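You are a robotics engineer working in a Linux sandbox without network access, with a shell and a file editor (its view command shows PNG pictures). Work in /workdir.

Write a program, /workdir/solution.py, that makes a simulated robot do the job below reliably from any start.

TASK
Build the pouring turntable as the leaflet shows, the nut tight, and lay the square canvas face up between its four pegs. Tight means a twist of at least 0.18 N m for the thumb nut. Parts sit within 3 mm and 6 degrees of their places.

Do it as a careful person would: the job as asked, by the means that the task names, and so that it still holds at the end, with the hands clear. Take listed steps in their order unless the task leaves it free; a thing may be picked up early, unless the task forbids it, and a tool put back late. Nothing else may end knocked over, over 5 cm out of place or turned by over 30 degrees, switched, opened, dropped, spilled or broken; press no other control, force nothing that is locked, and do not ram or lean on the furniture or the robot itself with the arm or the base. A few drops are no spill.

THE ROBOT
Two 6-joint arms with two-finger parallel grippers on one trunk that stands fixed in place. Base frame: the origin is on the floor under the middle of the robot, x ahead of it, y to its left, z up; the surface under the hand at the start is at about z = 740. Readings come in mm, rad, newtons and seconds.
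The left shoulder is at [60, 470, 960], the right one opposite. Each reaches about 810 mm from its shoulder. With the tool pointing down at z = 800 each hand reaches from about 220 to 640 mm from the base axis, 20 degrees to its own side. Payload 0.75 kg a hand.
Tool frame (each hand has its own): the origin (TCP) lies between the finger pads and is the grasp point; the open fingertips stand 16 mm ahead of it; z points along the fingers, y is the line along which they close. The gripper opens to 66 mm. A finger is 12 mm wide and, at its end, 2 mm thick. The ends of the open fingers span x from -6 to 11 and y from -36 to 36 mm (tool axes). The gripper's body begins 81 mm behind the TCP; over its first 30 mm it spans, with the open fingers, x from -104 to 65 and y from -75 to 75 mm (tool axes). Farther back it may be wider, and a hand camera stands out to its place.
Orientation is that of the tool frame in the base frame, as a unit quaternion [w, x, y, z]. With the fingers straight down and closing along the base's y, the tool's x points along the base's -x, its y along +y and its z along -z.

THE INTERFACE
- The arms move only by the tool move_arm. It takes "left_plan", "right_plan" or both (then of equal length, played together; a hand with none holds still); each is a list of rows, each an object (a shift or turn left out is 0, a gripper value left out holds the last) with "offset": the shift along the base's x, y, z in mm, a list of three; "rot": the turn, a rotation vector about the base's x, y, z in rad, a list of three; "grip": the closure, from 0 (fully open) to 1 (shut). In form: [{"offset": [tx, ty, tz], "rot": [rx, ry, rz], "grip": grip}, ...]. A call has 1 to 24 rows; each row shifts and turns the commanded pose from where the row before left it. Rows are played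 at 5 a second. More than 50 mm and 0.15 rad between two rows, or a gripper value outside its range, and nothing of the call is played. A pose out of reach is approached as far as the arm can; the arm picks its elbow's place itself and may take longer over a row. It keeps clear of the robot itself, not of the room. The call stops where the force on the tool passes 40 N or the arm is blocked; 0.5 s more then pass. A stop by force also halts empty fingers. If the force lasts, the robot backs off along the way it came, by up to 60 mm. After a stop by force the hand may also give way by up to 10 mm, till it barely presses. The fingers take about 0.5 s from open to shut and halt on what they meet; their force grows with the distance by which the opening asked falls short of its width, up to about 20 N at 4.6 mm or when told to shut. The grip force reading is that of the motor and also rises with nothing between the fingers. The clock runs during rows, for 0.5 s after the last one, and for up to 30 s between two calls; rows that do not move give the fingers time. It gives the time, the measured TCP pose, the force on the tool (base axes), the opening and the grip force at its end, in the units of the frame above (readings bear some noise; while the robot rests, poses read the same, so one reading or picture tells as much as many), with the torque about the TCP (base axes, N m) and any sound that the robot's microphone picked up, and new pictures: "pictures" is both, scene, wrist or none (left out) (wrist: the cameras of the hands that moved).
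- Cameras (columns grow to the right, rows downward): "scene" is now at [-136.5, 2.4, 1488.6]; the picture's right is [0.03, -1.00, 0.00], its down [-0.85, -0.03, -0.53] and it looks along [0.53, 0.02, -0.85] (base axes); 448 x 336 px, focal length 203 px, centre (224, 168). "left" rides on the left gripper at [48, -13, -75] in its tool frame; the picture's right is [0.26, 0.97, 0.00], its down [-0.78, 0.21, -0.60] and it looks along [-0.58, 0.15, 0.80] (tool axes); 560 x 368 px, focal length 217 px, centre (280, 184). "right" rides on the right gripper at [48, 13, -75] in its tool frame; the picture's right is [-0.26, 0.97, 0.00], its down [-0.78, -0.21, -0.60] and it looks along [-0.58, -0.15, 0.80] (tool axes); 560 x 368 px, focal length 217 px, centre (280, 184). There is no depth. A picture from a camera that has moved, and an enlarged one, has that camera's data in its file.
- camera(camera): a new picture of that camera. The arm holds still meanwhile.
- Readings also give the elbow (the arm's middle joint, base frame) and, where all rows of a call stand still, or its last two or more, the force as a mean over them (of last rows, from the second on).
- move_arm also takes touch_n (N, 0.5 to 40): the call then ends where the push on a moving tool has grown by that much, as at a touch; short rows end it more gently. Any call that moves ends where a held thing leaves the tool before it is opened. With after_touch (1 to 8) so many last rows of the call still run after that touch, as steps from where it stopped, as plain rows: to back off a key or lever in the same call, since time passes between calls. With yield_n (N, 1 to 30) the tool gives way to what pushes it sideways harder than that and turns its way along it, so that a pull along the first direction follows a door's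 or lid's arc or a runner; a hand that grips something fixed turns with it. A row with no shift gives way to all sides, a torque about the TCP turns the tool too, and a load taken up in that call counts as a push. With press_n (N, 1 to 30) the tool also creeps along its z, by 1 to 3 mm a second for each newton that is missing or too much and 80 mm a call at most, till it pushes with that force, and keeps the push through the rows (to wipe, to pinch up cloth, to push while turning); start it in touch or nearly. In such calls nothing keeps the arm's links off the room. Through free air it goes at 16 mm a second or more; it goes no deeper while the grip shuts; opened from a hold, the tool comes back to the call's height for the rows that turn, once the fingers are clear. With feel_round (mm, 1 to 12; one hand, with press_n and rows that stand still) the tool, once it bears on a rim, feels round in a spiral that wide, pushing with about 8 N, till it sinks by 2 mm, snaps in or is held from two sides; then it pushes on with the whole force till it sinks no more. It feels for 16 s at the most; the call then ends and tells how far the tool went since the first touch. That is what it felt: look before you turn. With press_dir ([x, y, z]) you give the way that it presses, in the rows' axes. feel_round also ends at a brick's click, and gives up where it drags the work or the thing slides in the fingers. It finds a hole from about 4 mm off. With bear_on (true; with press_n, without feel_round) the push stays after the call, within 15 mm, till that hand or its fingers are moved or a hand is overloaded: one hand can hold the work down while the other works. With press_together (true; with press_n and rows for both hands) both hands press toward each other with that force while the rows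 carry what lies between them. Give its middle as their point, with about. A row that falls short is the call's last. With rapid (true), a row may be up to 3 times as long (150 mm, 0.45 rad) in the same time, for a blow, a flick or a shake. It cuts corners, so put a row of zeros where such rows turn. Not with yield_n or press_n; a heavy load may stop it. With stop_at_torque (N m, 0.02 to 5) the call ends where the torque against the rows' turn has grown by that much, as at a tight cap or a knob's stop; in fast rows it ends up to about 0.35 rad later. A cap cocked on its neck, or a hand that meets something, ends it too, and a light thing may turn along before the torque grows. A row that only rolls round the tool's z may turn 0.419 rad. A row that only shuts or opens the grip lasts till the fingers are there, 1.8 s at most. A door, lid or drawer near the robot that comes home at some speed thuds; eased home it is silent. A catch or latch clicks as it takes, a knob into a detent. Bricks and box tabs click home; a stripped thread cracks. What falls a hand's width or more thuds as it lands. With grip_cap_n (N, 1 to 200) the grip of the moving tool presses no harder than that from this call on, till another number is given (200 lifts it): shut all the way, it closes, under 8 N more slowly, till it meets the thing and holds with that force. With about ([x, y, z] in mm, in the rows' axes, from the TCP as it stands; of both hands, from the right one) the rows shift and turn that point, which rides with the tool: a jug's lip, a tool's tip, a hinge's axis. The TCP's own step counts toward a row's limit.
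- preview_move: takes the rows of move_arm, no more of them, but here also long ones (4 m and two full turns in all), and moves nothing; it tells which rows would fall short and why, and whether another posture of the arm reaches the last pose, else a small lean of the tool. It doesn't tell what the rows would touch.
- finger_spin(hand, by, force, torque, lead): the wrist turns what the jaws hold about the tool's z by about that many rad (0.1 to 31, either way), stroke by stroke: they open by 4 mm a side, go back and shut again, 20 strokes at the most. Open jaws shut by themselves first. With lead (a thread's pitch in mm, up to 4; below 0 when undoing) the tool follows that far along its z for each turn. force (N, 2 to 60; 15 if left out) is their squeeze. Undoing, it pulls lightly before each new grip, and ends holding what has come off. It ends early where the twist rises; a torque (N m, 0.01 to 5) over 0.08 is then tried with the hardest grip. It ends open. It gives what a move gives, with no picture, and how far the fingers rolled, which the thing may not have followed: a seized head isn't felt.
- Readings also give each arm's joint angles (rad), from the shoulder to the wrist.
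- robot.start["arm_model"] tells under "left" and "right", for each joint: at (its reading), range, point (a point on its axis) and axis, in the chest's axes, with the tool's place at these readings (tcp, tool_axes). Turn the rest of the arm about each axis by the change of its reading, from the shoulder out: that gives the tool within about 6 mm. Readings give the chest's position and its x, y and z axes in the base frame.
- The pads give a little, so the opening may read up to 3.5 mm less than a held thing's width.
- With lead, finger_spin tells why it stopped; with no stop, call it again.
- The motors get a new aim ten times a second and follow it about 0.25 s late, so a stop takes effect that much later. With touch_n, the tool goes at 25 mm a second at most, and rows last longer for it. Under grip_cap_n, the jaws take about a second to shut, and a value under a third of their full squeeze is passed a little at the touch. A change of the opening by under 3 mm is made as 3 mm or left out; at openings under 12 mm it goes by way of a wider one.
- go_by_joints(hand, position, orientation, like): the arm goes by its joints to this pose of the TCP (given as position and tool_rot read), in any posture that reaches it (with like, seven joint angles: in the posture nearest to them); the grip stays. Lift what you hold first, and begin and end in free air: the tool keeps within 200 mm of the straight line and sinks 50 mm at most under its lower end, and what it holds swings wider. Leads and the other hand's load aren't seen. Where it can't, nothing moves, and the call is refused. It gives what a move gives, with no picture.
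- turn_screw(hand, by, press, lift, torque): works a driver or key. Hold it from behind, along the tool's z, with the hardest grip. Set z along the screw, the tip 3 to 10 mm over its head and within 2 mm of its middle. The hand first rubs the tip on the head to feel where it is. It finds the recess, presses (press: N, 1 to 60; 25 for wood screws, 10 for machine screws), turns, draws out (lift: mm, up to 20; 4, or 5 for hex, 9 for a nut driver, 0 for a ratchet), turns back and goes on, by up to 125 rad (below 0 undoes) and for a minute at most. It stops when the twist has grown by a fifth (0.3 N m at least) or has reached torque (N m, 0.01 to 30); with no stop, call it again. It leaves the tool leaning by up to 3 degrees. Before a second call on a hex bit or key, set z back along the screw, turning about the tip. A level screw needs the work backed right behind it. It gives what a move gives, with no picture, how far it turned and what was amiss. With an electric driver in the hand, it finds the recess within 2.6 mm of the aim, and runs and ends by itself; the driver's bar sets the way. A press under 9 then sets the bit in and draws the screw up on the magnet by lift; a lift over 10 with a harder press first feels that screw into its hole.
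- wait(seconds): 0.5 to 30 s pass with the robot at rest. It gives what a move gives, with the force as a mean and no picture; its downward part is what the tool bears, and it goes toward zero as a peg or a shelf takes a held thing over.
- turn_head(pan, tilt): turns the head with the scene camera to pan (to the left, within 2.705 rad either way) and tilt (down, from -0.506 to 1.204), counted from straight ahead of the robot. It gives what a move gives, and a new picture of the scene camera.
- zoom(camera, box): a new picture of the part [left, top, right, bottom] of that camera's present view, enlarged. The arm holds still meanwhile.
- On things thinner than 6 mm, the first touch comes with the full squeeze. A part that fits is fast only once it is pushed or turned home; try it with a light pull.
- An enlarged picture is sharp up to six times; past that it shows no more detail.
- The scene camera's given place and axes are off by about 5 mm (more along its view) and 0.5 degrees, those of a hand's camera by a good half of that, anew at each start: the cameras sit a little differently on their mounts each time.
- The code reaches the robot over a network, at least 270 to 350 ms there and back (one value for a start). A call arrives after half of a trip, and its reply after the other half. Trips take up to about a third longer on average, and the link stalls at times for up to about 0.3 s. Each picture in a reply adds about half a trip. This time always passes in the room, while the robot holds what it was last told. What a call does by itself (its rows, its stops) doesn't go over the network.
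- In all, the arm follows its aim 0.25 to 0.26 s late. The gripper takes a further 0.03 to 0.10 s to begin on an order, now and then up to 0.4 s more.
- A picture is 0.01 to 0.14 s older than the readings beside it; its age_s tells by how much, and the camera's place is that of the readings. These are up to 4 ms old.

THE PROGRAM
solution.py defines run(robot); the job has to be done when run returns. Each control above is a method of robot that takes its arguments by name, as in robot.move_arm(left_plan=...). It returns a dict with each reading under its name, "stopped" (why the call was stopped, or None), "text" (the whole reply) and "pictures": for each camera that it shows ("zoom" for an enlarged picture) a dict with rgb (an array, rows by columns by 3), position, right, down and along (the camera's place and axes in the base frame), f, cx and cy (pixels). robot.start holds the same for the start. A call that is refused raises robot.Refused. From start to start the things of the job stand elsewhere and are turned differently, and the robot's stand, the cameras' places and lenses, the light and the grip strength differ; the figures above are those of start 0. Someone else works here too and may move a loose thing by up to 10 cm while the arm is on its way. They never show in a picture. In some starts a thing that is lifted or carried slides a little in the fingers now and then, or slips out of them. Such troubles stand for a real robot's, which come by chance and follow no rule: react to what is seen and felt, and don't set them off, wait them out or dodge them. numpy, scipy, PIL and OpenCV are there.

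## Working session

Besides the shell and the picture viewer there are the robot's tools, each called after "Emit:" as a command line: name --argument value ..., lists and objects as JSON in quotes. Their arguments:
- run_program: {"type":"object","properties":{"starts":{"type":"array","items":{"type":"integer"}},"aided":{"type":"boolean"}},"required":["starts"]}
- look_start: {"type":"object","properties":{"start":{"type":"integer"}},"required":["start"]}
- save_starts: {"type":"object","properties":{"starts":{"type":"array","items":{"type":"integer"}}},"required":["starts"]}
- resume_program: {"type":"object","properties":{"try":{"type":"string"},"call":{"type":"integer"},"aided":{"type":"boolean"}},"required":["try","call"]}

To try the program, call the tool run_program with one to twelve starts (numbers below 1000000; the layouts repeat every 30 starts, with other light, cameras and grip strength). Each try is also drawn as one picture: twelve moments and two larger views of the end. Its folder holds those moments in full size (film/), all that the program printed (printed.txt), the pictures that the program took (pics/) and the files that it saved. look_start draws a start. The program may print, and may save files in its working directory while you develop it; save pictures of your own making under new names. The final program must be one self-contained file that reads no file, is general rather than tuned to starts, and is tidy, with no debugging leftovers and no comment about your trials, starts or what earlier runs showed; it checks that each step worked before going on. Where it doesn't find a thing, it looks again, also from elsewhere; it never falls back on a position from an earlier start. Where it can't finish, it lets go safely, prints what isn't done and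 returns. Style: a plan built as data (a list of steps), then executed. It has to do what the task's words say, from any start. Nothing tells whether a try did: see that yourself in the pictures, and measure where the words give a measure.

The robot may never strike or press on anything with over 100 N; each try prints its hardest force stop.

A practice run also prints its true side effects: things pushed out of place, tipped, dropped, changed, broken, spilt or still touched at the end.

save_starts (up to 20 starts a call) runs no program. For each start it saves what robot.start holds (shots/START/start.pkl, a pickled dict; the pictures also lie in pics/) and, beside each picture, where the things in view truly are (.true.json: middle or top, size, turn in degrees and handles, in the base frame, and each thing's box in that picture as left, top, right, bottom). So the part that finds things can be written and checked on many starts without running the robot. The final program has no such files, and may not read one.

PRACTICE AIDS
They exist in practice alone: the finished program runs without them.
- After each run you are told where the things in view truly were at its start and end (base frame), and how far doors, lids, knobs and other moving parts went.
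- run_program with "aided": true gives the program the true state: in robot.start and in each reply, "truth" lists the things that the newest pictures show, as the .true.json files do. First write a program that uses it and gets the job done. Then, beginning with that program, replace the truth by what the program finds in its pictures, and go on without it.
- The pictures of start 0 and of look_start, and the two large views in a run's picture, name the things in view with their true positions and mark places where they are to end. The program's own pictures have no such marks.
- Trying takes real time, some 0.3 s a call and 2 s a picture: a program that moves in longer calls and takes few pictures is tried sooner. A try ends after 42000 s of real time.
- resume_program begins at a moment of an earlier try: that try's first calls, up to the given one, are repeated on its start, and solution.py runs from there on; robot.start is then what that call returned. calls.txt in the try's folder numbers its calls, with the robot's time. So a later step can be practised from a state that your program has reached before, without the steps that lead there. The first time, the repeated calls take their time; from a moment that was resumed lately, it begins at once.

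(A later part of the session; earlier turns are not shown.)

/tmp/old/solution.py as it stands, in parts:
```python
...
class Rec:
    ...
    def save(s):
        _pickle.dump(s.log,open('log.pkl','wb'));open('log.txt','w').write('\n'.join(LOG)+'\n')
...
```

```bash
cd /workdir && md5sum solution.py final_115.py && wc -l solution.py && python3 -m py_compile solution.py && python3 dev/lint.py; ls -d runs/115_start23*; ls runs/115_start230; ls runs/115_start230/pics | tail -30
```

```text
048456e415e189e9642044385903fcd9  solution.py
048456e415e189e9642044385903fcd9  final_115.py
2874 solution.py
undefined set()
unused {'run'}
unused attrs set()
sample 280 {'eye'}
sample 294 {'eye'}
note 1103 {'given'}
runs/115_start230
runs/115_start231
runs/115_start232
runs/115_start233
runs/115_start234
runs/115_start235
runs/115_start236
runs/115_start237
runs/115_start238
runs/115_start239
calls.txt
film
film.png
pics
printed.txt
solution.py
703_left.json
703_left.png
706_left.json
706_left.png
713_zoom.json
713_zoom.png
714_left.json
714_left.png
718_zoom.json
718_zoom.png
719_left.json
719_left.png
722_zoom.json
722_zoom.png
723_left.json
723_left.png
724_zoom.json
724_zoom.png
725_left.json
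725_left.png
727_zoom.json
727_zoom.png
728_left.json
728_left.png
731_zoom.json
731_zoom.png
737_right.json
737_right.png
738_zoom.json
738_zoom.png
```

```bash
cd /workdir && for s in 230 231 232 233 234 235 236 237 238 239; do md5sum runs/115_start$s/solution.py | cut -c1-8; echo "== $s"; tail -n 12 runs/115_start$s/printed.txt; done
python3 - <<'E'
import glob
from PIL import Image, ImageDraw
W,H=400,280
m=Image.new('RGB',(W*5,H*2))
for i,s in enumerate(range(230,240)):
    z=sorted(glob.glob(f'/workdir/runs/115_start{s}/pics/*_zoom.png'),key=lambda p:int(p.split('/')[-1].split('_')[0]))
    im=Image.open(z[-1]).convert('RGB').resize((W,H))
    ImageDraw.Draw(im).text((4,4),str(s),fill=(255,255,0))
    m.paste(im,((i%5)*W,(i//5)*H))
m.save('/workdir/pics/end115.png')
E
```

```text
048456e4
== 230
The nut is tight at 0.25 N m.
The turntable is built and the canvas lies on it.
048456e4
== 231
The nut is tight at 0.27 N m.
The turntable is built and the canvas lies on it.
048456e4
== 232
The nut is tight at 0.25 N m.
The turntable is built and the canvas lies on it.
048456e4
== 233
The nut is tight at 0.33 N m.
The turntable is built and the canvas lies on it.
048456e4
== 234
Trying to put the hub on the spindle: the hub is not where it should be.
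Trying to put the pink arm across it: the right hand was stopped: stopped in row 5 (right hand): the held thing left the tool; the commanded pose is now the measured one.
The nut is tight at 0.25 N m.
The turntable is built and the canvas lies on it.
048456e4
== 235
The nut is tight at 0.29 N m.
The turntable is built and the canvas lies on it.
048456e4
== 236
The nut is tight at 0.28 N m.
The turntable is built and the canvas lies on it.
048456e4
== 237
The nut is tight at 0.30 N m.
The turntable is built and the canvas lies on it.
048456e4
== 238
The nut is tight at 0.28 N m.
The turntable is built and the canvas lies on it.
048456e4
== 239
The nut is tight at 0.38 N m.
The turntable is built and the canvas lies on it.
```

View /workdir/pics/end115.png

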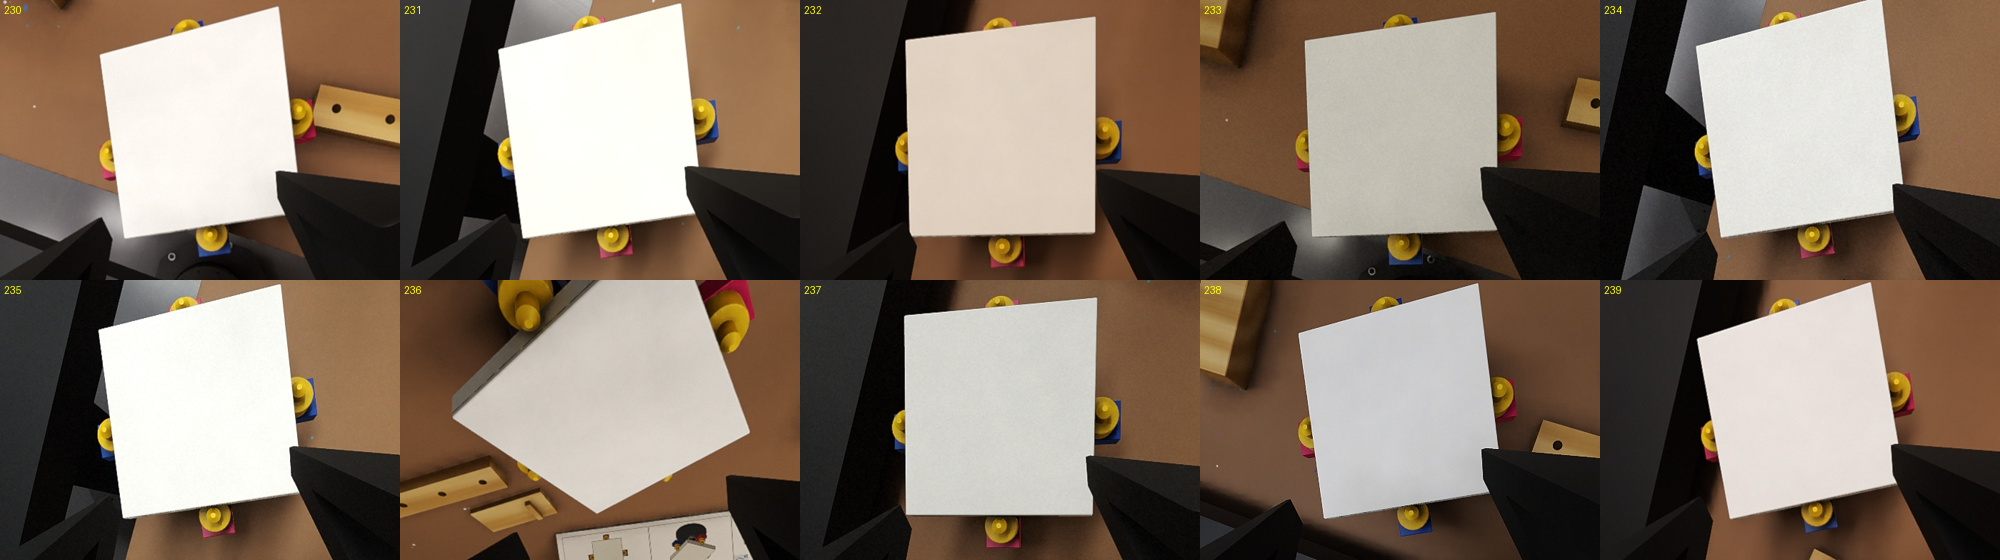

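```bash
cd /workdir && grep -n -i -E "spin|torque" runs/115_start230/calls.txt | cut -c1-160 | tail -8; sed -n 1,6p runs/115_start230/calls.txt | cut -c1-200
python3 - <<'E'
import glob,os
for s in range(230,240):
    z=sorted(glob.glob(f'/workdir/runs/115_start{s}/pics/*.png'),key=lambda p:int(p.split('/')[-1].split('_')[0]))
    n=[int(os.path.basename(p).split('_')[0]) for p in z]
    gaps=sorted([(n[i+1]-n[i],n[i],os.path.basename(z[i+1])) for i in range(len(n)-1)],reverse=True)[:3]
    print(s,gaps)
E
```

```text
1 4.7 s move_arm
2 8.1 s move_arm
3 9.5 s turn_head
4 9.9 s zoom
5 10.4 s zoom
6 10.8 s zoom
230 [(31, 448, '479_zoom.png'), (31, 417, '448_zoom.png'), (29, 479, '508_left.png')]
231 [(31, 465, '496_zoom.png'), (26, 496, '522_zoom.png'), (25, 133, '158_right.png')]
232 [(29, 431, '460_zoom.png'), (26, 460, '486_zoom.png'), (21, 486, '507_left.png')]
233 [(30, 408, '438_zoom.png'), (27, 438, '465_zoom.png'), (24, 137, '161_left.png')]
234 [(29, 619, '648_left.png'), (29, 590, '619_zoom.png'), (28, 535, '563_zoom.png')]
235 [(31, 429, '460_zoom.png'), (27, 512, '539_left.png'), (26, 486, '512_zoom.png')]
236 [(29, 432, '461_zoom.png'), (28, 461, '489_zoom.png'), (23, 139, '162_left.png')]
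237 [(32, 475, '507_zoom.png'), (28, 507, '535_zoom.png'), (27, 535, '562_zoom.png')]
238 [(29, 468, '497_zoom.png'), (28, 523, '551_left.png'), (27, 441, '468_zoom.png')]
239 [(32, 469, '501_zoom.png'), (32, 437, '469_zoom.png'), (21, 128, '149_left.png')]
```

```bash
cd /workdir && python3 - <<'E'
import glob,os
from PIL import Image, ImageDraw
W,H=400,280
m=Image.new('RGB',(W*5,H*2))
for k,s in enumerate(range(230,240)):
    z=sorted(glob.glob(f'/workdir/runs/115_start{s}/pics/*.png'),key=lambda p:int(p.split('/')[-1].split('_')[0]))
    n=[int(os.path.basename(p).split('_')[0]) for p in z]
    g=[i for i in range(len(n)-1) if n[i+1]-n[i]>=20 and n[i]>400 and z[i].endswith('_zoom.png')]
    first=g[0]
    last=first
    for i in g[1:]:
        if i-last<=2: last=i
    j=next(i for i in range(last+1,len(z)) if z[i].endswith('_zoom.png'))
    im=Image.open(z[j]).convert('RGB').resize((W,H))
    ImageDraw.Draw(im).text((4,4),f'{s} {os.path.basename(z[j])}',fill=(255,255,0))
    m.paste(im,((k%5)*W,(k//5)*H))
m.save('/workdir/pics/nut115.png')
E
```

```text
(no output)
```

View /workdir/pics/nut115.png

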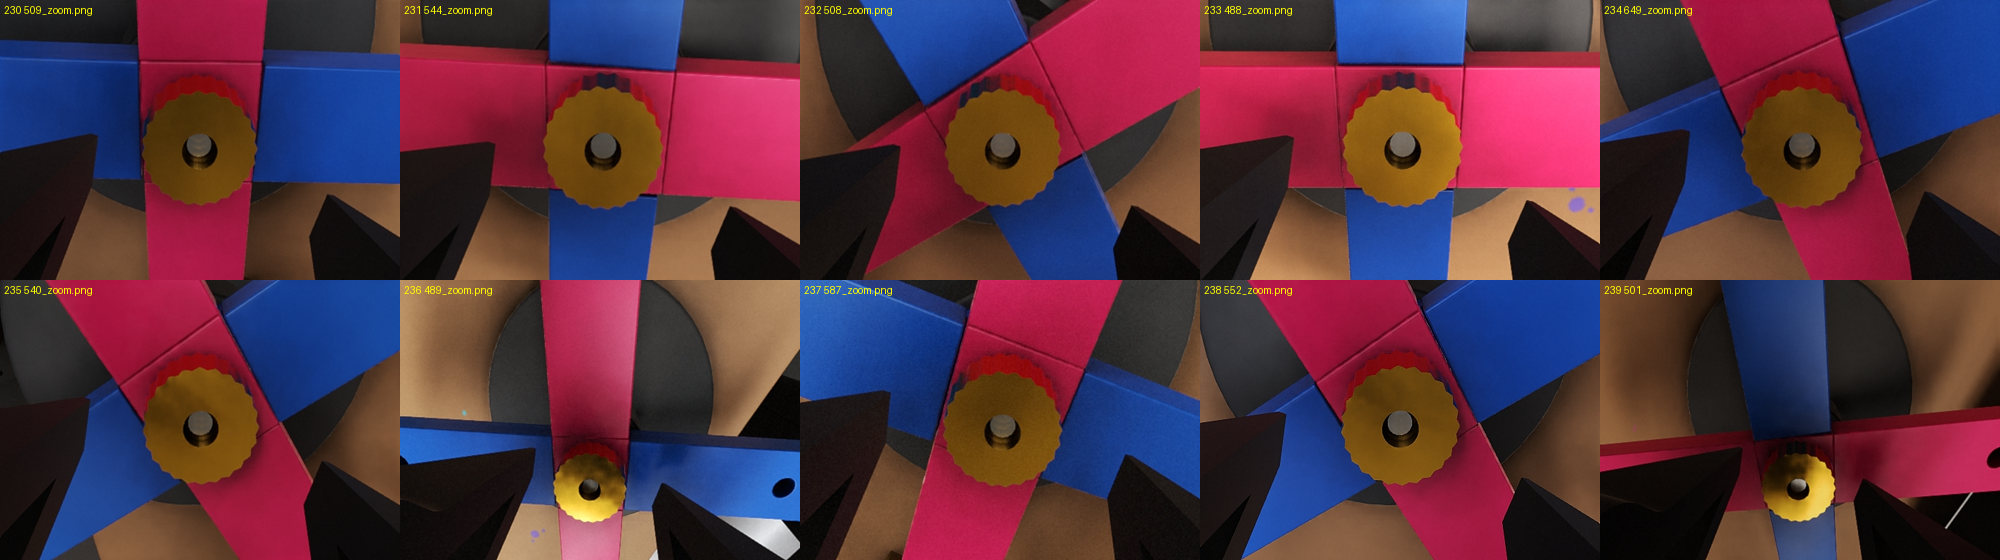

